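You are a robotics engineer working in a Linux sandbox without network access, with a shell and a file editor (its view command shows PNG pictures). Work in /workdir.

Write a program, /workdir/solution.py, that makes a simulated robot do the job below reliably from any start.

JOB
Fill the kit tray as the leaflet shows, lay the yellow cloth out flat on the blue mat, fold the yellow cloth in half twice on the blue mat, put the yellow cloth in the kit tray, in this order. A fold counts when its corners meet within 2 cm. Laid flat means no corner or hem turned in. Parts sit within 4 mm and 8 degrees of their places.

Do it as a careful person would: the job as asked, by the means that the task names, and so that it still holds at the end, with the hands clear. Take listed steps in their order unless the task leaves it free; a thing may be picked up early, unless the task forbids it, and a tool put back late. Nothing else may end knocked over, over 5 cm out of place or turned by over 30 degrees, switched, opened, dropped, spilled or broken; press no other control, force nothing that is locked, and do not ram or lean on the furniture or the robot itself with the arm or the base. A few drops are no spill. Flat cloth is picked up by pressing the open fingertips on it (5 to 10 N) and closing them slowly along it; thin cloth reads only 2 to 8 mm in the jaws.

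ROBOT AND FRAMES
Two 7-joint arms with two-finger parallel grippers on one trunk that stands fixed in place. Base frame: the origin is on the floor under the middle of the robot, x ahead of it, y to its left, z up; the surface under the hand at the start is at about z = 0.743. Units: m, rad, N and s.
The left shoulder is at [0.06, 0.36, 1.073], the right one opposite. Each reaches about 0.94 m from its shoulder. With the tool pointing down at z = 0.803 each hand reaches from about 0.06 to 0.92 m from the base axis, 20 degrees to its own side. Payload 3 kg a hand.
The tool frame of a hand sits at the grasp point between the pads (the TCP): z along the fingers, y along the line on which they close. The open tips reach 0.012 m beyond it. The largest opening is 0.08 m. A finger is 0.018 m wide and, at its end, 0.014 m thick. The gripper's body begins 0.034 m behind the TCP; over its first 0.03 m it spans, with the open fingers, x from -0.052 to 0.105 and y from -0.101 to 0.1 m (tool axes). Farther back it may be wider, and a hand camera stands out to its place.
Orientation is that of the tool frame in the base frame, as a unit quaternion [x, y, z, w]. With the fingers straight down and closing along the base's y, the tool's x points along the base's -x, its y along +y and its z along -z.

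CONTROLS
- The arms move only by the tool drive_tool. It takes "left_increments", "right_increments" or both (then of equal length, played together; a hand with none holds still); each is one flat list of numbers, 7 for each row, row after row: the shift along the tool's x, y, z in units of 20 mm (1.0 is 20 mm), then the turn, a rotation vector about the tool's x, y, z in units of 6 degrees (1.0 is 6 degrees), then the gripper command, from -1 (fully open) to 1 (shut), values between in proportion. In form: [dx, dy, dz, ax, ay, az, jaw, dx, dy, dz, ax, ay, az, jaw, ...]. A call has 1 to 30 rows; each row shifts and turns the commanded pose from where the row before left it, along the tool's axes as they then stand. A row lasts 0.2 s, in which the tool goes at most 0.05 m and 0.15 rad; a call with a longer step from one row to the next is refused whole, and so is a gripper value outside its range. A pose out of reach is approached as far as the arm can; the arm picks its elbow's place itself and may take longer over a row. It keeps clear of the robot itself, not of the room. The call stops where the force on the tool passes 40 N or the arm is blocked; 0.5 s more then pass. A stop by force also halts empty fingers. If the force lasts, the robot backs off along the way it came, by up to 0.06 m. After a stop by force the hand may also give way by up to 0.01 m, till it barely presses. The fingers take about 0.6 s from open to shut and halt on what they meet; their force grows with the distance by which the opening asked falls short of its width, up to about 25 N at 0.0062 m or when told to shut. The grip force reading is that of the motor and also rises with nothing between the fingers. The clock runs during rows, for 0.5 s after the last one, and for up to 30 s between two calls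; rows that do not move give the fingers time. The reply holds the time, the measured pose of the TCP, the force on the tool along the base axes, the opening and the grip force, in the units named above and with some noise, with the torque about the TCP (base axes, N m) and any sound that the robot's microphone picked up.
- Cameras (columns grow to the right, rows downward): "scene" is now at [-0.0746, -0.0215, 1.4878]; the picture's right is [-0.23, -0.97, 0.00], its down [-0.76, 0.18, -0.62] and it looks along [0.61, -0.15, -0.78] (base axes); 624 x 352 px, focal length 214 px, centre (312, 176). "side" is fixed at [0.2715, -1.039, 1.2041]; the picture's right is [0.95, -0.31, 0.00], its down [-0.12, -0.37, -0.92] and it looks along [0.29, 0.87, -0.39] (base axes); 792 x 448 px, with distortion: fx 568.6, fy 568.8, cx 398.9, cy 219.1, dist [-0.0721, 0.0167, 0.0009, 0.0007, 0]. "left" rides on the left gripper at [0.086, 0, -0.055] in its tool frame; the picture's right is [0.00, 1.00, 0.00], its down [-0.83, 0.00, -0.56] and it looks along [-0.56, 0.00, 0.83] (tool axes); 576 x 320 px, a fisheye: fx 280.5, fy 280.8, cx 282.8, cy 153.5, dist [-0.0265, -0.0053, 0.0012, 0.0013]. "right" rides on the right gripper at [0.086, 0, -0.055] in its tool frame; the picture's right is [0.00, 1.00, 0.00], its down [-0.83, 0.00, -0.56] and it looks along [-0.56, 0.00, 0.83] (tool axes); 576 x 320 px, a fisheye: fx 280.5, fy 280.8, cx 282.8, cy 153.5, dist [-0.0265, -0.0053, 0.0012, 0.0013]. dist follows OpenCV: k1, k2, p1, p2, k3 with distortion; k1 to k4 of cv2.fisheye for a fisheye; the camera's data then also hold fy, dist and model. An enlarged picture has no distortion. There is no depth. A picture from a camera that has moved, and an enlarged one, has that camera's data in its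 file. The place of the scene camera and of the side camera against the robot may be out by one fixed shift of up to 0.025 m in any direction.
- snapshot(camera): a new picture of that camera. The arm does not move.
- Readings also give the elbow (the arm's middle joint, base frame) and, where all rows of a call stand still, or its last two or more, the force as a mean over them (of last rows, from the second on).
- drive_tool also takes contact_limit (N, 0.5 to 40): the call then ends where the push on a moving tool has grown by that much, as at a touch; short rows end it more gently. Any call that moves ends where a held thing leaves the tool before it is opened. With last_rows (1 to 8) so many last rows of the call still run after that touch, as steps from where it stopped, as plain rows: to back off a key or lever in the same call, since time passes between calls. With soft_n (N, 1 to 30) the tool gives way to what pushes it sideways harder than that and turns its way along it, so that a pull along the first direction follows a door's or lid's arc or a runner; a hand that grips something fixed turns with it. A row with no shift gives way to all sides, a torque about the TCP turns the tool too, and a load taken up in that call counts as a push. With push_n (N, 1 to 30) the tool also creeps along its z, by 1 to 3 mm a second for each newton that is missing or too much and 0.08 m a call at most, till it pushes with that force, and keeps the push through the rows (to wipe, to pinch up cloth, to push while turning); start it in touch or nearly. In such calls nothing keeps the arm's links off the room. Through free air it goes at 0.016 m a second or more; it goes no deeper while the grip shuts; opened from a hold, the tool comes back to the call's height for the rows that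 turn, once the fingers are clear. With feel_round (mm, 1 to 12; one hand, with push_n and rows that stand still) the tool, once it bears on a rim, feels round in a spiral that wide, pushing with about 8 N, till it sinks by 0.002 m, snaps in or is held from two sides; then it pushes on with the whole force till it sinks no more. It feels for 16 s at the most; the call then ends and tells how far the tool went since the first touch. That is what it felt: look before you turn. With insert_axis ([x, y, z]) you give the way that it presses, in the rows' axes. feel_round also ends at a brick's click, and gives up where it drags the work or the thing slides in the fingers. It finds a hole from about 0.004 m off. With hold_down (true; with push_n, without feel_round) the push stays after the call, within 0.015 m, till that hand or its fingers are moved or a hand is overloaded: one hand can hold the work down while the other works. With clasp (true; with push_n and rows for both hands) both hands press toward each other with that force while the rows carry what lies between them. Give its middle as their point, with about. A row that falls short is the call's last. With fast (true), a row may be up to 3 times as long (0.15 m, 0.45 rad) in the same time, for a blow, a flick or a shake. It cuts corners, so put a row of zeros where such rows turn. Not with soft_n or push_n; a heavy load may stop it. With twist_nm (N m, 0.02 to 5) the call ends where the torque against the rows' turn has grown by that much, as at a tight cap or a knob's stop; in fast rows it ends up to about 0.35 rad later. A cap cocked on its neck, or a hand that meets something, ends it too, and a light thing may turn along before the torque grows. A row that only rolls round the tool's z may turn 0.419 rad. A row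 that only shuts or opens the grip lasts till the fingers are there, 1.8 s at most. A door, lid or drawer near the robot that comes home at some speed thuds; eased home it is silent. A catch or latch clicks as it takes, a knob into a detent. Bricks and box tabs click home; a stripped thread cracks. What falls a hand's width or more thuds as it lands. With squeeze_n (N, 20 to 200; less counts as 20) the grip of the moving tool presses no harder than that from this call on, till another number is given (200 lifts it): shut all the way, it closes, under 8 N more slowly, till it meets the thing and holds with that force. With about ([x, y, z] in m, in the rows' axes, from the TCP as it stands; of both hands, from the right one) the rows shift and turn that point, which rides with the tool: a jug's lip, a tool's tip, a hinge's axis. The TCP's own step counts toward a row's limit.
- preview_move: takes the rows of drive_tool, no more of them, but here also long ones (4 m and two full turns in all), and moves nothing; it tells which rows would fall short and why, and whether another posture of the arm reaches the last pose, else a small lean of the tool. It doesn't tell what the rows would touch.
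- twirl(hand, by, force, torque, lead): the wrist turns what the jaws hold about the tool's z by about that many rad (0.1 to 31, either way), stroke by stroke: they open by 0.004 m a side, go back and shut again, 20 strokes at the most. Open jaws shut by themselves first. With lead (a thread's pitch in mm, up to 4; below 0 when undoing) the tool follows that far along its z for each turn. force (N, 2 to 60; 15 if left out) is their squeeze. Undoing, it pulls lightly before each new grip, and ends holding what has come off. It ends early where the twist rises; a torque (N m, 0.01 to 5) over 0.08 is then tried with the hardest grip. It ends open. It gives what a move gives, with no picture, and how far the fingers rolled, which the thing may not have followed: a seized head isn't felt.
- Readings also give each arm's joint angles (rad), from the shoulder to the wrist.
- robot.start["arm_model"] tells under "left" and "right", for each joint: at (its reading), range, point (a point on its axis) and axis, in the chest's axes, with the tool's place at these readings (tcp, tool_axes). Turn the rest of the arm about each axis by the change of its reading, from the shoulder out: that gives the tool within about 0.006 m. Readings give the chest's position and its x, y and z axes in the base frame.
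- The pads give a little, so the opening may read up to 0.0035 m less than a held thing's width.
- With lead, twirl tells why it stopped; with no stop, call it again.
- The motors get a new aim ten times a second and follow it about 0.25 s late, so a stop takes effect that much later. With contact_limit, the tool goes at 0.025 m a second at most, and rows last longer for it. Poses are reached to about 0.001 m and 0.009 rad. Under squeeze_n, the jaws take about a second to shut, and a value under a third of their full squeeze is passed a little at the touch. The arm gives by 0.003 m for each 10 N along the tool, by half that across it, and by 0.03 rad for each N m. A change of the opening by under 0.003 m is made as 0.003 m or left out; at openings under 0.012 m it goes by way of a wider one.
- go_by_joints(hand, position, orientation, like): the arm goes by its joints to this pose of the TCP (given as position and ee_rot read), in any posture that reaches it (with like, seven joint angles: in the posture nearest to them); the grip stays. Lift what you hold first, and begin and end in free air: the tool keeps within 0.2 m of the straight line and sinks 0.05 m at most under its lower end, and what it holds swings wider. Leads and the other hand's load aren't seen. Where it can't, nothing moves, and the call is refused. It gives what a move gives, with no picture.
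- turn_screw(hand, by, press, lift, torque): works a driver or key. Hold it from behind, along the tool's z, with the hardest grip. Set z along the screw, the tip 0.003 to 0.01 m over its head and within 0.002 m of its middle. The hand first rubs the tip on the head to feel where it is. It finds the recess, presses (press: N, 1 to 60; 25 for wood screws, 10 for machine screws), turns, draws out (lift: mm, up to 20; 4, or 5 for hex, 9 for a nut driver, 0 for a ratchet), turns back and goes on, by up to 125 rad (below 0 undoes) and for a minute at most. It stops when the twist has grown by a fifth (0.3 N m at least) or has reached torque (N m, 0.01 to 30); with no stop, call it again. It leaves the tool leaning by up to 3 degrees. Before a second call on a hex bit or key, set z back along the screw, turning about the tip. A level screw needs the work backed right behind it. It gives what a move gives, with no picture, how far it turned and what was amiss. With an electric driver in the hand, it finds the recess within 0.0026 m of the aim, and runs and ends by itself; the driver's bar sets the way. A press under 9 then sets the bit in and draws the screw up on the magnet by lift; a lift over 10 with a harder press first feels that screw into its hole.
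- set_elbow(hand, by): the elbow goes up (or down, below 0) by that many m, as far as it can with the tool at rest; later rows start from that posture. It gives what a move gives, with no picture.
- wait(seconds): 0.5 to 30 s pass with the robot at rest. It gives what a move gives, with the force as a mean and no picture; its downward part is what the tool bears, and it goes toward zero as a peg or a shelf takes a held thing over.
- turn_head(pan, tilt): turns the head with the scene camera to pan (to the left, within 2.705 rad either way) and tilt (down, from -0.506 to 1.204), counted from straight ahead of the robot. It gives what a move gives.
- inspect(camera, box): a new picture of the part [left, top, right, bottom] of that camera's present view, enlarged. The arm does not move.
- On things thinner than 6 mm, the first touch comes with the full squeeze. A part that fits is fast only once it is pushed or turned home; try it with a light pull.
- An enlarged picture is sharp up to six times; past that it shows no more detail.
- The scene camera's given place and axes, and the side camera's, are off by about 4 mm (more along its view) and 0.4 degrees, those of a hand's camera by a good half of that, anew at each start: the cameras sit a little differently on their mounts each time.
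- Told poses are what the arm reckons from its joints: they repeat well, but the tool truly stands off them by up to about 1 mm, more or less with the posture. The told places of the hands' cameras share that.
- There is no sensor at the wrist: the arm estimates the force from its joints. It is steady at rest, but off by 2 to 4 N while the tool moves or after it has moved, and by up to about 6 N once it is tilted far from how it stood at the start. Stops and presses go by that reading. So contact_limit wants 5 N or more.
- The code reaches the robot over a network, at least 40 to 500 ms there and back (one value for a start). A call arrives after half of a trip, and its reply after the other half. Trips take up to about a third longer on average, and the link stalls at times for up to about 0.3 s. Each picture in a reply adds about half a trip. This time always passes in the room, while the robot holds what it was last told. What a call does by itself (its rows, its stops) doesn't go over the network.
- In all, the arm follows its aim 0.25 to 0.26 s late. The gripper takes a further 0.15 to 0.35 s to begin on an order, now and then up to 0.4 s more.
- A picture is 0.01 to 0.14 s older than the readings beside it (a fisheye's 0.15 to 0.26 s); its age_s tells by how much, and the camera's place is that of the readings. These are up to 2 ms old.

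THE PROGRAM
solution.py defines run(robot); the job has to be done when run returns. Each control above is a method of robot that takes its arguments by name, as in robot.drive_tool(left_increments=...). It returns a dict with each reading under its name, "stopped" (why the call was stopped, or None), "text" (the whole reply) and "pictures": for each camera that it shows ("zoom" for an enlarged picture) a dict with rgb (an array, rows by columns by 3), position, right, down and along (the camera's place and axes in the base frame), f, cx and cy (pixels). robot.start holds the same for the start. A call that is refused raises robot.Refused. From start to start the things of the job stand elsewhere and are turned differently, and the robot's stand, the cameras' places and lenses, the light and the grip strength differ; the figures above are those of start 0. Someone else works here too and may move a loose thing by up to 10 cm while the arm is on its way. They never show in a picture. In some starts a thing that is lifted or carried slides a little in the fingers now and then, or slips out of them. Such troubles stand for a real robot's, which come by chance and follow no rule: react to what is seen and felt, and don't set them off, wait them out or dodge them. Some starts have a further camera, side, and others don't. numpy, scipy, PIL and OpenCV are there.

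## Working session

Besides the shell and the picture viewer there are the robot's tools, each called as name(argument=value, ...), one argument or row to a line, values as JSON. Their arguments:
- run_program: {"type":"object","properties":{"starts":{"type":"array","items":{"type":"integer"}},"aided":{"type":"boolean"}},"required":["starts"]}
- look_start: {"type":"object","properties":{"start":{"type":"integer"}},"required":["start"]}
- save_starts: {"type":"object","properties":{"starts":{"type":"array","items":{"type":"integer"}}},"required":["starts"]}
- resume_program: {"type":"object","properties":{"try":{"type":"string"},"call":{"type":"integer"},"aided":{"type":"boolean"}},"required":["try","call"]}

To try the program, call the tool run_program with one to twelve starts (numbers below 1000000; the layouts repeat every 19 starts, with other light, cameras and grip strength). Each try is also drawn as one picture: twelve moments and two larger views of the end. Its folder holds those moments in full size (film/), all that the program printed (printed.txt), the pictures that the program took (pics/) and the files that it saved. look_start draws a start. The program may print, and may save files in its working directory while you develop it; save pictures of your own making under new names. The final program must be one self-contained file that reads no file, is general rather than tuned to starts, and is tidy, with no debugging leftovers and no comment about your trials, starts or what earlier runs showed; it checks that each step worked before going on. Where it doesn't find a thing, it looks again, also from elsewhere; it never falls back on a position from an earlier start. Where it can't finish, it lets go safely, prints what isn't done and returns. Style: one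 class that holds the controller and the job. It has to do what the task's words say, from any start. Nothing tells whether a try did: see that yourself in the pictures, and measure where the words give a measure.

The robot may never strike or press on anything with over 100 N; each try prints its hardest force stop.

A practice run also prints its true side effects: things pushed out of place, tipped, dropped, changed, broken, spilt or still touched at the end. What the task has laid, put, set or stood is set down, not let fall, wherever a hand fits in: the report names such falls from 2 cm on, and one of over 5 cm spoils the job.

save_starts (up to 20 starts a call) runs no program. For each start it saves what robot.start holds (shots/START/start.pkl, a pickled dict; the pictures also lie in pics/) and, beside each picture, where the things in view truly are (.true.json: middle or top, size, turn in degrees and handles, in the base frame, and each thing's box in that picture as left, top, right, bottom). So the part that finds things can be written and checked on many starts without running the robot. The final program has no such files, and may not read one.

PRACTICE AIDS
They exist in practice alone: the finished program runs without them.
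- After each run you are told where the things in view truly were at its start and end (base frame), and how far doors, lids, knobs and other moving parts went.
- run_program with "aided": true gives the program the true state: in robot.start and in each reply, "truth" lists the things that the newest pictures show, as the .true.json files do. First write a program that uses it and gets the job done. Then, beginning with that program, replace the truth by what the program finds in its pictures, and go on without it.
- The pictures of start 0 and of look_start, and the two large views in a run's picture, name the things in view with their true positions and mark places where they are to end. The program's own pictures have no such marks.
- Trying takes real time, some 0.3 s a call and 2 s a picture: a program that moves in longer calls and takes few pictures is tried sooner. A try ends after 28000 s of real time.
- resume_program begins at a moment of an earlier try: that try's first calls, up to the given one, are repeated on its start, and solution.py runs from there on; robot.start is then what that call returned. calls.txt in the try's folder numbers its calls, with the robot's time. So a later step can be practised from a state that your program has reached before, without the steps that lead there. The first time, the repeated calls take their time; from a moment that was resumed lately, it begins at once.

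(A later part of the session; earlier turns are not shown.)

View /workdir/dev/m.png

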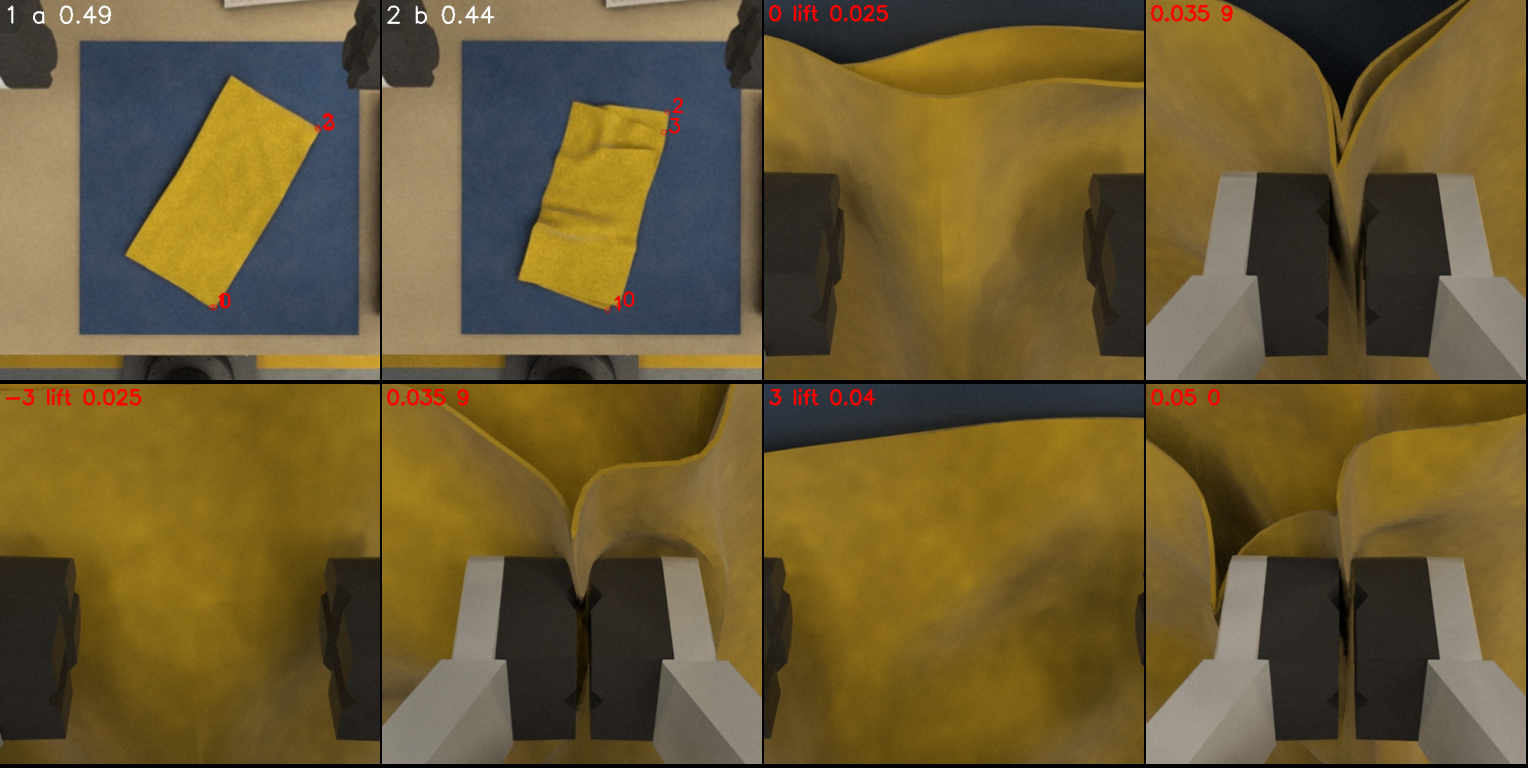

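```bash
cd /workdir; ls dev; wc -l dev/job.py dev/cloth.py dev/top.py; cat dev/cloth.py
```

```text
020_start0.png
020_start7.png
an1.py
base.py
chain.py
chook.py
chroma.py
cloth.py
cloth_old.py
cloth_old2.py
cloth_old3.py
cloth_old4.py
crops.py
d1.py
d2.py
d3.py
d4.py
e1.py
e10.py
e11.py
e12.py
e13.py
e14.py
e15.py
e16.py
e17.py
e18.py
e2.py
e3.py
e4.py
e5.py
e6.py
e7.py
e8.py
e9.py
ev.sh
fb.py
foldsheet.py
fx.py
hook.py
job.py
job_old4.py
last.sh
layouts.txt
m.png
m1.png
m2.png
mk.sh
mkr.sh
mont.py
rack.py
res.sh
row.py
sheet.py
summ.py
t1.py
t2.py
t3.py
tile.py
tiles.py
top.py
unf.py
vs.py
vw.sh
zoomv.py
  632 dev/job.py
  506 dev/cloth.py
   41 dev/top.py
 1179 total

    # ------------------------------------------------------------------ seeing the cloth

    def outline(self, picture, centre):
        """The cloth's outline as points 2 mm apart, anticlockwise; None where no cloth is seen."""
        grid = self.grid(centre, 0.38, 0.001)
        mask = np.uint8(self.plan(picture, grid, CLOTH_TOP, self.tint(picture['rgb'], 'yellow')) > 0.5)
        mask = cv2.morphologyEx(cv2.morphologyEx(mask, cv2.MORPH_CLOSE, np.ones((3, 3))), cv2.MORPH_OPEN, np.ones((3, 3)))
        contours = cv2.findContours(mask, cv2.RETR_EXTERNAL, cv2.CHAIN_APPROX_NONE)[0]
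        cells = max(contours, key=cv2.contourArea)[:, 0] if contours else None
        if cells is None or cv2.contourArea(cells) < 3000:
            return None
        points = grid[cells[:, 1], cells[:, 0]]
        points = sum(np.roll(points, k, axis=0) for k in range(-2, 3)) / 5
        points = np.vstack([points, points[:1]])
        run = np.r_[0, np.cumsum(np.linalg.norm(np.diff(points, axis=0), axis=1))]
        points = np.stack([np.interp(np.arange(0, run[-1], 0.002), run, column) for column in points.T], 1)
        return points if cv2.contourArea(np.float32(points), True) > 0 else points[::-1]

    def see_cloth(self, hand='right', offset=(0.0, 0.02)):
        spot = self.mat + offset
        return self.outline(self.overview(hand, spot, CLOTH_BOX, 0.52), spot)

    def bend(self, outline, span=12):
        """For each point of the outline: the way into the cloth, and how sharply it turns outward there."""
        ahead, back = (self.unit(np.roll(outline, k, axis=0) - outline) for k in (-span, span))
        inward = self.unit(ahead - back) @ np.array([[0, 1], [-1, 0]])
        return inward, np.sum(inward * ahead, axis=1)

    def tip(self, outline, standing_out):
        """The index of the outline's point that best joins standing out with being sharp."""
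        return int(np.argmax(standing_out + 0.04 * self.bend(outline)[1]))

    def corners(self, outline, turn=0):
        """The indices of the points that stand out most to the near right, far right, far left and near left."""
        turn = self.nearest(cv2.minAreaRect(np.float32(outline))[2], turn, 90)
        return [int(np.argmax(outline @ self.heading(turn + angle))) for angle in (-135, -45, 45, 135)]

    def square(self, outline, turn=0):
        """Where the edges meet at the four corners, and by how much the cloth falls short of each."""
        points, missing = [], []
        for i in self.corners(outline, turn):
            lines = [cv2.fitLine(np.float32(np.roll(outline, -i, axis=0)[part]), cv2.DIST_L1, 0, 1e-5, 1e-3).ravel()
                     for part in (np.s_[18:48], np.s_[-48:-18])]
            ways = np.stack([lines[0][:2], -lines[1][:2]], 1)
            if abs(np.linalg.det(ways)) < 0.5:
                points.append(outline[i])
                missing.append(0.03)
                continue
            point = lines[0][2:] + lines[0][:2] * np.linalg.solve(ways, lines[1][2:] - lines[0][2:])[0]
            out = self.unit(point - outline.mean(axis=0))
            points.append(point)
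            missing.append(point @ out - (outline @ out).max())
        return np.array(points), np.array(missing)

    @staticmethod
    def sides(points):
        """The lengths of the right, far, left and near side."""
        return np.linalg.norm(np.roll(points, -1, axis=0) - points, axis=1)

    @staticmethod
    def share(outline):
        """The outline's area as a share of the flat cloth's."""
        return cv2.contourArea(np.float32(outline)) / SIDE ** 2

    def find_cloth(self):
        """The outline, seen from above the mat or else from above the rest of the table."""
        for offset in ((0, 0.02), (0.08, 0.3), (-0.1, 0.3), (0, -0.3), (0.1, 0.45)):
            for _ in range(2):
                hand = 'left' if offset[1] > 0.17 else 'right'
                self.use(hand)
                outline = self.see_cloth(hand, offset)
                if outline is None:
                    break
                middle = outline.mean(axis=0) - self.mat
                if np.abs(middle - offset).max() < 0.13:
                    return outline
                offset = np.clip(middle, [-0.15, -0.35], [0.12, 0.45])
        raise LookupError('the cloth is not to be seen')

    # ------------------------------------------------------------------ handling the cloth

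    @staticmethod
    def farthest(hand, y, z):
        """The greatest x that the hand reaches with its fingers down."""
        radius = np.sqrt(0.719 ** 2 - (z - 0.863) ** 2) + 0.07
        return SHOULDER[hand][0] + np.sqrt(max(radius ** 2 - (y - SHOULDER[hand][1]) ** 2, 0))

    def clear(self, hand, spots):
        """For each spot, whether the hand can pinch there: within its reach, on the table and off the tray."""
        return ((np.linalg.norm(spots - SHOULDER[hand], axis=-1) < 0.78) & (spots[..., 0] > self.mat[0] - 0.215)
                & ((np.abs(spots - self.tray) - np.array(TRAY_SIDES) / 2).max(axis=-1) > 0.06))

    def holds_cloth(self, *hands):
        return all(self.opening[hand] == 0 and 0.0008 < self.width(hand) < 0.014 for hand in hands)

    def pair(self, middle, apart, z, direction=90):
        """A leg for both hands side by side; direction is the way from the right one to the left one."""
        half = self.heading(direction) * apart / 2
        reversed_ = self.heading(self.aim['right'][1][0]) @ (self.aim['left'][0] - self.aim['right'][0])[:2] < 0
        return {'left': dict(at=[*middle + half, z], yaw=direction - 180, roll=0),
                'right': dict(at=[*middle - half, z], yaw=direction - 180 * reversed_, roll=0)}

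    def across(self, right, left, *jaws):
        """Grips for both hands at these spots, with the jaws closing across the line between them."""
        direction = self.nearest(self.angle(left - right), 90, 360)
        return {'left': (left, direction - 180, jaws[-1]), 'right': (right, direction - 180 * (direction > 150), jaws[0])}

    def apart(self):
        return float(np.linalg.norm(self.aim['left'][0] - self.aim['right'][0]))

    def touch(self, grips, high=(0, 0)):
        """Brings the fingertips down to just above the cloth.

        grips gives each hand its spot, yaw and opening; the finger that stands toward high is lifted a little.
        """
        def leg(rise, least=0.0):
            return {hand: dict(at=[*spot + max(least - half, 0) * self.unit(spot - middle),
                                   TOUCH - MAT + self.floor(spot) + rise],
                               yaw=yaw, pitch=0, roll=TILT * self.heading(yaw + 90) @ high, jaws=jaws)
                    for hand, (spot, yaw, jaws) in grips.items()}

        spots = np.array([grip[0] for grip in grips.values()])
        middle, half = spots.mean(axis=0), np.linalg.norm(spots[0] - spots[-1]) / 2
        for hand, wish in leg(0.15, 0.15).items():
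            if abs(self.state[hand + '_joint angles'][2]) > 0.65:
                self.travel(hand, wish)
        return self.move({hand: self.raised(hand, 0.84) for hand in grips}, leg(0.13, 0.15), leg(0.04),
                         dict(leg(0.012), step=0.015), dict(leg(0.0025), step=0.004), step=0.05)

    def secure(self, hands, thickest):
        """Eases and shuts jaws again that have jammed on the cloth, and tells whether all the hands hold it."""
        for _ in range(2):
            jammed = [hand for hand in hands if self.width(hand) > thickest]
            if jammed:
                print('jam', [self.width(hand) for hand in hands])
                self.move({hand: self.raised(hand, TOUCH + 0.002) for hand in jammed})
                self.move({hand: dict(jaws=self.width(hand) + 0.004) for hand in jammed})
                self.move({hand: dict(jaws=0.0) for hand in jammed})
        return self.holds_cloth(*hands)

    def pinch(self, grips, force=9):
        """Presses open fingertips on the cloth and closes them slowly along it."""
        if not self.touch(grips):
            return False
        self.move({**{hand: {} for hand in grips}, 'rows': 5},
                  {**{hand: dict(jaws=0.0) for hand in grips}, 'rows': 5}, rest=5, push_n=force)
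        self.secure(grips, 0.006)
        self.move({hand: self.raised(hand, TOUCH + 0.03) for hand in grips}, step=0.015)
        return self.holds_cloth(*grips)

    def bite(self, grips, inward, thickest=0.0046):
        """Holds the cloth down with one finger at each spot and pushes its edge up against that one with the other."""
        if not self.touch({hand: (spot - inward * jaws / 2, yaw, jaws) for hand, (spot, yaw, jaws) in grips.items()}, inward):
            return False

        def leg(rows, behind, opening):
            return {**{hand: dict(at=[*spot - behind * jaws * inward, self.aim[hand][0][2]], jaws=opening * jaws)
                       for hand, (spot, _, jaws) in grips.items()}, 'rows': rows}

        self.move(leg(5, 0.5, 1), leg(2, 0.5, 0.67), leg(4, 0.2, 0), leg(2, 0.05, 0), rest=5, push_n=8)
        return self.secure(grips, thickest)

    def land(self, hands, forward, layers, jaws=0.05):
        """Opens the jaws and strokes the upright edge forward and down with the rear finger of each hand."""
        spots = {hand: self.aim[hand][0][:2] for hand in hands}

        def leg(ahead, rise, **opening):
            return {hand: dict(at=[*spot + ahead * forward, TOUCH + layers * LAYER + rise], **opening)
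                    for hand, spot in spots.items()}

        self.move(leg(0, 0.003), dict(leg(0, 0.003, jaws=jaws), rows=1), dict(leg(0, 0.003), rows=3), leg(0.005, 0),
                  *[leg(jaws / 2 + ahead, rise) for ahead, rise in STROKE], step=0.005)
        self.move({**{hand: {} for hand in spots}, 'rows': 6}, push_n=5)
        self.move({hand: self.raised(hand, 0.9) for hand in spots}, step=0.03)

    def pinch_edge(self, hand, outline, i, inset, yaw=None):
        """Pinches the cloth at a point of its outline; where that takes nothing, farther in."""
        inward = self.bend(outline)[0][i]
        yaw = self.nearest(self.angle(inward) + 90, EASY_YAW[hand] if yaw is None else yaw)
        return any(self.pinch({hand: (outline[i] + (inset + deeper) * inward, yaw, PLEAT + deeper)})
                   for deeper in (0, 0.016, 0.03))

    def release(self, *hands, jaws=0.04):
        self.move({hand: dict(jaws=jaws) for hand in hands}, rest=1)
        self.move({hand: self.raised(hand, 0.85) for hand in hands}, step=0.025)

    def put_down(self):
        """Lowers what the hands hold onto the mat, opens them and takes them apart."""
        holding = [hand for hand in HANDS if self.holds_cloth(hand)]
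        if len(holding) == 1 and self.aim[holding[0]][0][2] > 0.83:
            self.use(holding[0])
            self.move({holding[0]: dict(at=[*self.mat + [-0.03, -0.02], 0.95])},
                      {holding[0]: dict(at=[*self.mat + [-0.03, 0.13], 0.82])})
        low = {hand: dict(at=[*self.aim[hand][0][:2], 0.775]) for hand in holding if self.aim[hand][0][2] > 0.776}
        if low:
            self.move(low, step=0.02, contact_limit=12)
        if holding or min(self.aim[hand][0][2] for hand in HANDS) < 0.84:
            self.release(*HANDS)
        self.part()

    def part(self):
        """Takes hands that stand close together up and away from each other."""
        for _ in range(3):
            if self.apart() > 0.25:
                return
            away = 0.07 * self.unit(self.aim['left'][0] - self.aim['right'][0])
            if self.move({hand: self.raised(hand, 0.83) for hand in HANDS},
                         {hand: dict(at=np.add(self.raised(hand, 0.87)['at'], sign * away), pitch=0)
                          for hand, sign in zip(HANDS, (1, -1))}, step=0.05):
                return
            for hand, side in zip(HANDS, (1, -1)):
                self.call('set_elbow', hand=hand, by=0.3)
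                self.move({hand: dict(at=self.aim[hand][0] + [0, 0.04 * side, 0.01])})

    def swing(self, legs):
        """Swings the hanging cloth out behind the hands and lays it down after them, so that nothing tucks under."""
        if not self.move(legs[0], step=0.05, rest=3):
            return False
        self.move(*[dict(leg, rows=1) for leg in legs[1:]], fast=True)
        for hand in legs[0]:
            if abs(self.state[hand + '_joint angles'][2]) > 0.8:
                self.call('set_elbow', hand=hand, by=0.3)
        return self.holds_cloth(*legs[0])

    def trail(self):
        """Lets the cloth hang from the left hand and lays it out at full length, to the left."""
        self.use('left')
        y = max(self.mat[1] - 0.15, -0.17)
        x = np.clip(self.mat[0] - 0.03, 0.46, self.farthest('left', y, TOUCH + TRAIL[0][1]))
        self.move({'left': self.raised('left', 0.95)}, step=0.05)
        return self.swing([{'left': dict(at=[x, y + along, TOUCH + rise], yaw=-90)} for along, rise in TRAIL])

    def lay(self, end, apart, length, direction=90, way=1):
        """Lays down what hangs by this length between the hands, so that they arrive at the end."""
        forward = way * self.heading(direction - 90)
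        return self.swing([self.pair(end - back * length * forward, apart, TOUCH + max(rise * length, 0.009), direction)
                           for back, rise in SWING])

    def spread(self, end, widest, length=0.29, way=1):
        """Lets the cloth hang between both hands, as taut as it gets up to the widest, and lays it down along x."""
        top = TOUCH + length
        far = min(self.farthest('left', end[1] + widest / 2, top), self.farthest('right', end[1] - widest / 2, top))
        end = np.array([min(end[0], far + 0.03 if way > 0 else far - length), end[1]])
        start, apart = end - [way * SWING[0][0] * length, 0], min(self.apart(), widest)
        if not self.move({hand: self.raised(hand, 0.9) for hand in HANDS}, self.pair(start, apart, top)):
            return False
        taut = not self.move(self.pair(start, widest, top), step=0.003, rest=1, contact_limit=5)
        print('apart', apart, self.apart(), taut)
        return self.holds_cloth(*HANDS) and self.lay(end, self.apart() - 0.012 * taut, length, way=way)

    # ------------------------------------------------------------------ laying the cloth flat

    def fetch(self, outline):
        """Brings the cloth from the tray, or from beside it, to the middle of the mat."""
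< truncated 79 characters >ne[::5]) for share in (0.25, 0.6, 0.9)])
        in_tray = np.abs(spots - self.tray - [CLOTH_PLACE, 0]).max(axis=1) < 0.055
        spots = spots[in_tray | self.clear('right', spots)]
        if not len(spots):
            raise LookupError('the cloth lies where no hand can pinch it')
        self.use('right')
        if self.pinch({'right': (spots[np.argmax(spots[:, 1])], 0, PLEAT)}):
            self.move({'right': self.raised('right', 1.12)}, step=0.03)
            self.move({'right': dict(at=[*self.mat + [-0.07, -0.05], 1.12])}, step=0.03)

    def far_tip(self, outline):
        """The index of the tip that lies farthest from the left hand, and each point's distance from that hand."""
        held = self.position('left')[:2]
        reach = np.linalg.norm(outline - held, axis=1)
        return self.tip(outline, reach * (outline[:, 1] < held[1])), reach

    def take_corner(self, outline):
        """Hangs the cloth by one tip after the other till its length shows that the left hand has a corner."""
        askew = sum(np.abs(self.bend(outline, span)[1] - np.sqrt(0.5)) for span in (4, 12, 40))
        i = int(np.argmax(np.linalg.norm(outline - outline.mean(axis=0), axis=1) - askew + 9 * self.clear('left', outline)))
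        for needed in (0.31, 0.305, 0.3, 0.29, 0.27):
            if not self.holds_cloth('left'):
                self.use('left')
                if not self.pinch_edge('left', outline, i, 0.027):
                    return None
            if not self.trail():
                return None
            outline = self.see_cloth(offset=(self.position('left')[0], 0.06) - self.mat)
            i, reach = self.far_tip(outline)
            print('length', reach[i])
            if reach[i] > needed:
                return outline
            self.release('left')
        return None

    def unfold(self, outline):
        """Stretches the cloth from corner to corner, so that a third corner shows, and spreads it by that one."""
        outline = self.take_corner(outline)
        if outline is None:
            return False
        i, reach = self.far_tip(outline)
        j = max((i + 45) % len(outline), (i - 45) % len(outline), key=lambda j: reach[j])
        if not (self.pinch_edge('right', outline, j, 0.016) and self.spread(
                np.maximum(self.mat + [-0.1, 0.06], [0.42, -1]), min(self.apart() + 0.05, 0.35), 0.26, -1)):
            return False
        self.release('right')
        outline = self.see_cloth(offset=(-0.04, 0.0))
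        i, held = self.tip(outline, outline[:, 0]), self.position('left')[:2]
        j = min((i + 20) % len(outline), (i - 20) % len(outline), key=lambda j: np.linalg.norm(outline[j] - held))
        direction = self.nearest(self.angle(held - outline[j]), 90, 360)
        if np.linalg.norm(held - outline[j]) < 0.14 or not 40 < direction < 180:
            return False
        self.move({'left': dict(yaw=min(direction, 155) - 180)})
        return (self.pinch_edge('right', outline, j, 0.016, min(direction, 155))
                and self.lay_out(min(self.apart() + 0.04, 0.24), 0.02))

    def lay_out(self, widest, aside=0.0):
        """Spreads the cloth on the mat by the hem that the hands hold, and strokes that hem flat."""
        end = self.mat + [np.interp(self.mat[0], [0.46, 0.66], [0.14, 0.08]), aside]
        if not self.spread(end, widest):
            return False
        self.land(HANDS, self.heading(0), 1)
        return True

    def hem_grips(self, outline, side):
        """Grips a little way in from the ends of the right (0), left (2) or near (3) side, and the way into the cloth."""
        ends = np.roll(self.corners(outline), -side)[:2]
        inward = self.heading(self.angle(outline[ends[1]] - outline[ends[0]]) + 90)
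        spots = [outline[(i + way * 12) % len(outline)] + BITE * inward for i, way in zip(ends, (1, -1))]
        return self.across(*spots[::1 if side == 2 else -1], BITE + 0.013), inward

    def best_hem(self, outline):
        """The side that is most like a whole hem with both its corners, and within reach; None if there is none."""
        scores = {}
        for side, bonus in ((3, 0.015), (0, 0.005), (2, -0.01)):
            first, last = np.roll(self.corners(outline), -side)[:2]
            edge = np.roll(outline, -first, axis=0)[:(last - first) % len(outline) + 1] - outline[first]
            length, bow = np.linalg.norm(edge[-1]), np.abs(edge @ self.heading(self.angle(edge[-1]) + 90)).max()
            grips = self.hem_grips(outline, side)[0]
            if (0.22 < length < 0.33 and bow < 0.035 and 45 < grips['left'][1] + 180 < 200
                    and all(self.clear(hand, grip[0]) for hand, grip in grips.items())):
                scores[side] = min(length, 0.28) - 0.5 * bow + bonus
        print('hems', {k: round(v, 3) for k, v in scores.items()})
        return max(scores, key=scores.get) if scores and self.share(outline) > 0.57 else None

    def turn_over(self, outline, side):
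        """Lifts the cloth by a hem and spreads it again."""
        return self.bite(*self.hem_grips(outline, side)) and self.lay_out(min(self.apart() + 0.015, 0.25))

    def unroll(self, outline, k):
        """Pushes a corner that lies turned in on top up and over with a fingertip, and presses it down."""
        points, missing = self.square(outline)
        out, flap = self.unit(points[k] - points.mean(axis=0)), max(missing[k], 0.022)
        hand = HANDS[k < 2]
        self.use(hand)
        yaw = self.nearest(self.angle(out), EASY_YAW[hand])
        if self.touch({hand: (points[k] - (2 * flap + 0.03) * out, yaw, 0.0)}):
            self.move(*[{hand: dict(at=[*points[k] - (inside * flap + 0.009) * out, TOUCH + rise * flap])}
                        for inside, rise in UNROLL], step=0.004)
            self.move({hand: {}, 'rows': 5}, push_n=6)
        self.move({hand: self.raised(hand, 0.83)})

    def smooth(self, outline, side):
        """Presses on the two far or near corners and draws them outward and apart."""
        right, left = self.square(outline)[0][[1, 2] if side > 0 else [0, 3]]
        direction, inset = self.angle(left - right), 0.02
        along, out = self.heading(direction), self.heading(direction - 90 * side)
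        if self.touch(self.across(right + inset * (along - out), left - inset * (along + out), 0.0)):
            middle, z, wide = (left + right) / 2, self.aim['left'][0][2], SIDE - inset - 0.004
            self.move({'left': {}, 'right': {}, 'rows': 5}, self.pair(middle, (self.apart() + wide) / 2, z, direction),
                      self.pair(middle, wide, z, direction), step=0.005, push_n=6)
        self.move({hand: self.raised(hand, 0.83) for hand in HANDS})

    def on_mat(self, outline):
        return bool(np.all(np.abs(outline - self.mat) < np.array(MAT_SIDES) / 2))

    def flatness(self, outline):
        """The least of the cloth's sides and diagonals, as a share of what it should be; 0 if a part is turned in."""
        points = outline[self.corners(outline)]
        missing = self.square(outline)[1]
        diagonals = np.linalg.norm(points[:2] - points[2:], axis=1)
        print('missing', np.round(missing * 1000), 'sides', np.round(self.sides(points) * 1000), np.round(diagonals * 1000))
        if not self.on_mat(outline) or self.share(outline) < 0.89 or missing.max() >= 0.01:
            return 0.0
        return min(self.sides(points).min(), diagonals.min() / np.sqrt(2)) / SIDE

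    def lay_flat(self):
        """Works on the cloth till it lies flat on the mat, and gives its outline."""
        tried, turns = set(), 0
        for _ in range(60):
            outline = self.find_cloth()
            flatness, (points, missing) = self.flatness(outline), self.square(outline)
            nearly = self.on_mat(outline) and self.share(outline) > 0.85 and self.sides(points).min() > 0.266
            to_do = [('corner', k) for k in range(4) if missing[k] >= 0.01]
            if len([k for _, k in to_do if k in (1, 2)]) == 0:
                to_do += [('hem', -1), ('hem', 1)]
            to_do = [step for step in to_do if nearly and step not in tried]
            if flatness > (0.945 if to_do else 0.92):
                return outline
            if to_do:
                tried.add(to_do[0])
                (self.unroll if to_do[0][0] == 'corner' else self.smooth)(outline, to_do[0][1])
                continue
            tried.clear()
            side = self.best_hem(outline)
            if side is not None and turns < (6 if nearly else 3):
                turns += 1
                self.turn_over(outline, side)
            elif self.clear('left', outline).mean() > 0.25:
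                turns = 0
                self.unfold(outline)
            else:
                self.fetch(outline)
            self.put_down()
        raise LookupError('the cloth could not be laid flat')

    # ------------------------------------------------------------------ folding and stowing

    def is_folded(self, outline, folds):
        """Whether the outline is that of the cloth after so many folds with corners that meet."""
        width, length = sorted(cv2.minAreaRect(np.float32(outline))[1])
        full = self.share(outline) * SIDE ** 2 / (width * length)
        print('folded', folds, round(width, 4), round(length, 4), round(full, 3), np.round(self.square(outline, STRIP_TURN)[1] * 1000), np.round(self.sides(self.square(outline, STRIP_TURN)[0]) * 1000))
        return 0.135 < width < 0.162 and full > 0.88 and (0.275 < length < 0.312 if folds == 1 else length < 0.165)

    def drape(self, hands, end, forward, turn):
        """Lifts the cloth by its fold till it hangs free, turns it, and draws it down so that it trails behind."""
        start = {hand: (self.aim[hand][0][:2], self.aim[hand][1][0]) for hand in hands}
        middle = np.mean([spot for spot, _ in start.values()], axis=0)

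        def leg(place, rise, share=1.0):
            return {hand: dict(at=[*place + np.linalg.norm(spot - middle) * self.heading(
                self.angle(spot - middle) + share * turn), TOUCH + rise], yaw=yaw + share * turn, roll=0)
                for hand, (spot, yaw) in start.items()}

        first, top = end - DRAPE[0][0] * forward, DRAPE[0][1]
        self.move(*[leg(middle + share * (first - middle), top, share) for share in np.linspace(0, 1, 4)], step=0.03, rest=2)
        self.debug('up')
        if self.holds_cloth(*hands):
            self.move(*[leg(end - back * forward, rise) for back, rise in DRAPE[1:]])
            self.debug('down')
        return self.holds_cloth(*hands)

    def first_fold(self, outline):
        """Pinches the flat cloth along its middle line with both hands, so that its halves come to hang face to face."""
        near_right, far_right, far_left, near_left = self.square(outline)[0]
        right, left = (near_right + far_right) / 2, (near_left + far_left) / 2
        along, forward = self.unit(left - right), self.heading(STRIP_TURN + 90)
        if self.pinch(self.across(right + 0.03 * along, left - 0.03 * along, PLEAT)):
            end = np.array([np.clip(self.mat[0], 0.49, 0.62), self.mat[1]]) + 0.05 * forward
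            if self.drape(HANDS, end, forward, STRIP_TURN + 180 - self.angle(along)):
                self.land(HANDS, forward, 2)

    def crease(self, spots, yaw):
        """Pinches up a ridge at one spot after the other, so that the lower layer comes to follow the upper one."""
        if self.touch({'right': (spots[0], yaw, PLEAT)}):
            for spot in [*spots[1:], spots[-1]]:
                self.move({'right': {}, 'rows': 4}, {'right': dict(jaws=0.0), 'rows': 5}, rest=4, push_n=10)
                self.debug('crease')
                self.move({'right': self.raised('right', TOUCH + 0.003)}, {'right': dict(jaws=PLEAT), 'rows': 3},
                          {'right': self.raised('right', TOUCH + 0.008), 'rows': 2}, {'right': dict(at=[*spot, TOUCH + 0.008])},
                          {'right': dict(at=[*spot, TOUCH + 0.0025]), 'rows': 2}, step=0.015)

    def second_fold(self, outline):
        """Does the same across the strip, after creasing it from its closed side."""
        near_right, far_right, far_left, near_left = self.square(outline, STRIP_TURN)[0]
        right, left = (near_right + far_right) / 2, (near_left + far_left) / 2
        along = self.heading(self.angle(far_right + far_left - near_right - near_left) + 90)
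        spot = (right + left) / 2 + (np.linalg.norm(left - right) / 2 - 0.014) * along
        for insets in ((0, 0.037, 0.075), (0.05, 0.075, 0.097)):
            self.crease(spot - np.outer(insets, along), self.angle(along))
            if self.pinch(self.across(spot - 0.112 * along, spot, PLEAT, PLEAT - 0.01), 10) and self.width('right') > 0.0026:
                end = np.array([np.clip(self.mat[0] + 0.03, 0.53, 0.62), max(self.mat[1], -0.14)])
                if self.drape(HANDS, end, self.heading(STRIP_TURN), STRIP_TURN + 90 - self.angle(along)):
                    self.move({hand: dict(at=[*self.aim[hand][0][:2], TOUCH + 0.004]) for hand in HANDS})
                    self.release(*HANDS, jaws=0.02)
                return
            self.move({hand: dict(at=[*self.aim[hand][0][:2], TOUCH + 0.003]) for hand in HANDS}, step=0.015)
            self.put_down()
            self.use('right')

    def stow(self, outline):
        """Takes the folded cloth by its ridge and draws it over the rim into the free part of the tray."""
        near_right, far_right, far_left, near_left = self.square(outline, STRIP_TURN)[0]
        ahead = self.angle(far_left - far_right) - 90
        inward, forward = -self.heading(ahead), self.heading(self.tray_turn - 90)
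        if self.bite({'right': ((far_right + far_left) / 2 + BITE * inward, ahead + 90, BITE + 0.013)}, inward, 0.009):
            end = self.tray + CLOTH_PLACE * self.heading(self.tray_turn) + 0.028 * forward
            if self.drape(['right'], end, forward, self.tray_turn - 90 - ahead):
                self.land(['right'], forward, 5, 0.024)

    def in_tray(self, outline):
        offsets = (outline - self.tray) @ np.stack([self.heading(self.tray_turn), self.heading(self.tray_turn + 90)], 1)
        return bool(np.all(np.abs(offsets - [CLOTH_PLACE, 0]) < 0.108))

    def fold_and_stow(self, outline):
        for folds, fold in enumerate((self.first_fold, self.second_fold), 1):
            fold(outline)
            self.put_down()
            outline = self.find_cloth()
            if not (self.is_folded(outline, folds) and self.on_mat(outline)):
                return False
        self.find_tray()
        self.stow(outline)
        self.put_down()
        outline = self.see_cloth(offset=self.tray - self.mat + [CLOTH_PLACE, 0])
        return outline is not None and self.is_folded(outline, 3) and self.in_tray(outline)

    def pack_cloth(self):
        if not any(self.fold_and_stow(self.lay_flat()) for _ in range(8)):
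            raise LookupError('the cloth did not stay folded')
```

```bash
cd /workdir; cat dev/d4.py; echo -------; cat dev/top.py; echo ------; cat dev/d2.py; echo -----; cat dev/fx.py; echo ----; cat dev/mk.sh dev/mkr.sh dev/res.sh
```

```text
def rp(J,tag): prof(J,tag,['right'],(218,160,348,290))
def trial(J,cell,ls,lift,rs,rf,pre=0):
    k0=own(J); near,far=(k0[0,:2]+k0[1,:2])/2,(k0[2,:2]+k0[3,:2])/2; f=J.unit(far-near); along=J.heading(J.angle(f)+90)
    edge=near+(far-near)*(0.5+cell/16); spot=edge+0.133*along
    g=J.across(spot-0.112*along,spot,rs,ls); H={h:{} for h in g}
    def rel(tag):
        k=own(J); d=(k-k0)[:,:2]; print('RES',tag,'w',J.width('left'),J.width('right'),'long',np.round(d@f*1000),'across',np.round(d@along*1000))
    def squeeze(h,w,force,rows=5): J.move({h:{},'rows':4},{h:dict(jaws=w),'rows':rows},rest=4,push_n=force)
    down=lambda h,z:{h:dict(at=[*g[h][0],TOUCH+z])}
    J.touch(g); J.move(down('right',0.014)); squeeze('left',0.0,10)
    J.move(down('left',lift),step=0.015); rel(f'--- {cell} {ls} {lift} {rs} {rf} lifted'); rp(J,f'{cell} lift {lift}')
    if rf: J.move(down('right',0.0025),step=0.004); squeeze('right',0.0,rf)
    else: J.move(down('right',0.002),{'right':dict(jaws=0.0),'rows':5},step=0.004,rest=3)
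    w=J.width('right'); J.secure(HANDS,0.006)
    J.move({**down('left',0.045),**down('right',0.045)},step=0.015); rel(f'up ({w})'); rp(J,f'{rs} {rf}')
    J.move({**down('left',0.003),**down('right',0.003)},step=0.015)
    J.move({**H,'rows':4},{**{h:dict(jaws=0.08) for h in g},'rows':7},rest=3,push_n=7); J.move({h:J.raised(h,0.8) for h in g})
    J.move({h:dict(jaws=0.04) for h in g},{**down('left',0.0025),**down('right',0.0025)},step=0.012)
    J.move({**H,'rows':4},{**{h:dict(jaws=0.08) for h in g},'rows':5},rest=3,push_n=7); J.move({h:J.raised(h,0.8) for h in g}); rel('undone')
def dev(J):
    restore(J,ST); o=look(J,'a')
    for t in TRIALS: trial(J,*t)
    J.part(); look(J,'b')
TRIALS=[(0,0.042,0.025,0.035,9),(-3,0.042,0.025,0.035,9),(3,0.042,0.04,0.05,0)]
-------

    # ------------------------------------------------------------------ the whole job

    def check_kit(self):
        """Makes sure that the parts still sit in their places."""
        self.use('right')
        self.find_tray()
        self.seated = [colour for colour in PARTS if self.is_seated(colour)]
        if len(self.seated) < len(PARTS):
            raise LookupError('not all parts sit in their places any more')

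    def retire(self):
        """Sets down what the hands still hold and takes them clear."""
        for hand in HANDS:
            at = self.aim[hand][0]
            if self.holds_cloth(hand):
                self.move({hand: dict(at=[at[0], at[1], min(at[2], 0.775)])}, step=0.005, contact_limit=6)
                self.let_go(hand, 0.08)
        self.part()
        for hand in HANDS:
            self.use(hand)

    def work(self):
        steps = {'fill the tray': self.fill_tray, 'lay out, fold and stow the cloth': self.pack_cloth,
                 'check the tray': self.check_kit}
        try:
            self.use('right')
            self.find_mat()
            for name in list(steps):
                steps[name]()
                del steps[name]
        except (LookupError, self.robot.Refused) as trouble:
            print(f'Not done: {"; ".join(steps)} ({trouble}).')
        try:
            self.retire()
        except self.robot.Refused as trouble:
            print(f'Not done: take the hands clear ({trouble}).')


def run(robot):
    Job(robot).work()
------
trace('unfold','turn_over','smooth','unroll','first_fold','second_fold','stow','fetch','advance','check_kit')
def dev(J):
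    clear_parts(J); J.t0=J.state['time']; print('RES start t',int(J.t0),'c',J.ncall)
    _fl=J.flatness
    def fl(o):
        if J.state['time']>J.t0+CAP and J.share(o)<0.8 or J.state['time']>J.t0+CAP+150: raise LookupError('time')
        return _fl(o)
    J.flatness=fl
    try:
        while True: print('RES done' if J.fold_and_stow(J.lay_flat()) else 'RES redo')
    except LookupError as e: print('Not done',e)
CAP=750
-----
def cpic(J,p,tag,yaw=0):
    pic=J.close_look('right',[*p,0.748],yaw,J.steepest('right',p,0.64,0.8),jaws=0.08); t=truth(J,'yellow cloth'); J.nc=getattr(J,'nc',0)+1
    pickle.dump(dict(truth=t,tag=tag,p=p,view=J.nv,pic={**pic,'rgb':np.uint8(np.clip(pic['rgb'],0,255))}),open(f'c{J.nc:02d}.pkl','wb'))
def _dbg(J,tag):
    k=own(J); hs=[h for h in HANDS if J.opening[h]==0 and J.aim[h][0][2]<1.0]; m=np.mean([J.position(h)[:2] for h in hs or HANDS],0)
    print('DBG',tag,[J.width(h) for h in hs],' | '.join('%d %d z%d'%(*(1000*(q[:2]-m)),1000*(q[2]-.744)) for q in k))
Job.debug=_dbg
_bi=Job.bite
def bite(J,grips,*a):
    r=_bi(J,grips,*a); print('pinch ->',r,[J.width(h) for h in grips]); return r
Job.bite=bite
_isf=Job.is_folded
def is_folded(J,o,n):
    r=_isf(J,o,n); g=gaps(J); g=g[:2] if n==1 else g[-1:]; print(f'RES f{n}','T' if r else 'F',g,'c',J.ncall)
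    if max(g)<90:
        P=J.square(o,STRIP_TURN if n<3 else -80)[0]
        for p in P[:2 if n==1 else 1]: cpic(J,p,f'f{n}')
    return max(g)<=30
Job.is_folded=is_folded
_lf=Job.lay_flat
def lay_flat(J):
    o=_lf(J); t=truth(J,'yellow cloth'); print('RES flat',t['lies_open'],min(spread(t)[:4]),min(spread(t)[4:]),'t',int(J.state['time']),'c',J.ncall); return o
Job.lay_flat=lay_flat
----
cd /workdir/dev; cat job.py cloth.py top.py hook.py chook.py fx.py $1.py > /workdir/solution.py; python3 -m py_compile /workdir/solution.py
cd /workdir/dev; cat job.py cloth.py top.py hook.py chook.py fx.py $1.py > /workdir/solution.py; echo "ST=$(grep -h STATE /workdir/runs/$2/log.txt | sed 's/.*STATE//')" >> /workdir/solution.py; python3 -m py_compile /workdir/solution.py
cd /workdir; r=$(ls runs | tail -1); echo $r; grep -E "RES|DBG|hems|Error|line |SHORT|left the|passed its|blocked|jam|pinch ->|folded|missing" runs/$r/log.txt | cut -c1-200
python3 - $r ${1:-310} ${2:-6} <<'PY'
import sys,glob,cv2,os,numpy as np
run,w,per=sys.argv[1],int(sys.argv[2]),int(sys.argv[3]); fs=sorted(glob.glob(f'/workdir/runs/{run}/v[0-9]*.png'))+sorted(glob.glob(f'/workdir/runs/{run}/s[0-9]*.png'))
ims=[cv2.imread(f) for f in fs]; ims=[cv2.resize(i,(w,int(w*i.shape[0]/i.shape[1])),interpolation=cv2.INTER_AREA) for i in ims]
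H=max(i.shape[0] for i in ims); ims=[np.pad(i,((0,H-i.shape[0]+4),(0,2),(0,0))) for i in ims]; ims+=[np.zeros_like(ims[0])]*(-len(ims)%per)
cv2.imwrite('/workdir/dev/m.png',np.vstack([np.hstack(ims[i:i+per]) for i in range(0,len(ims),per)]))
PY
```

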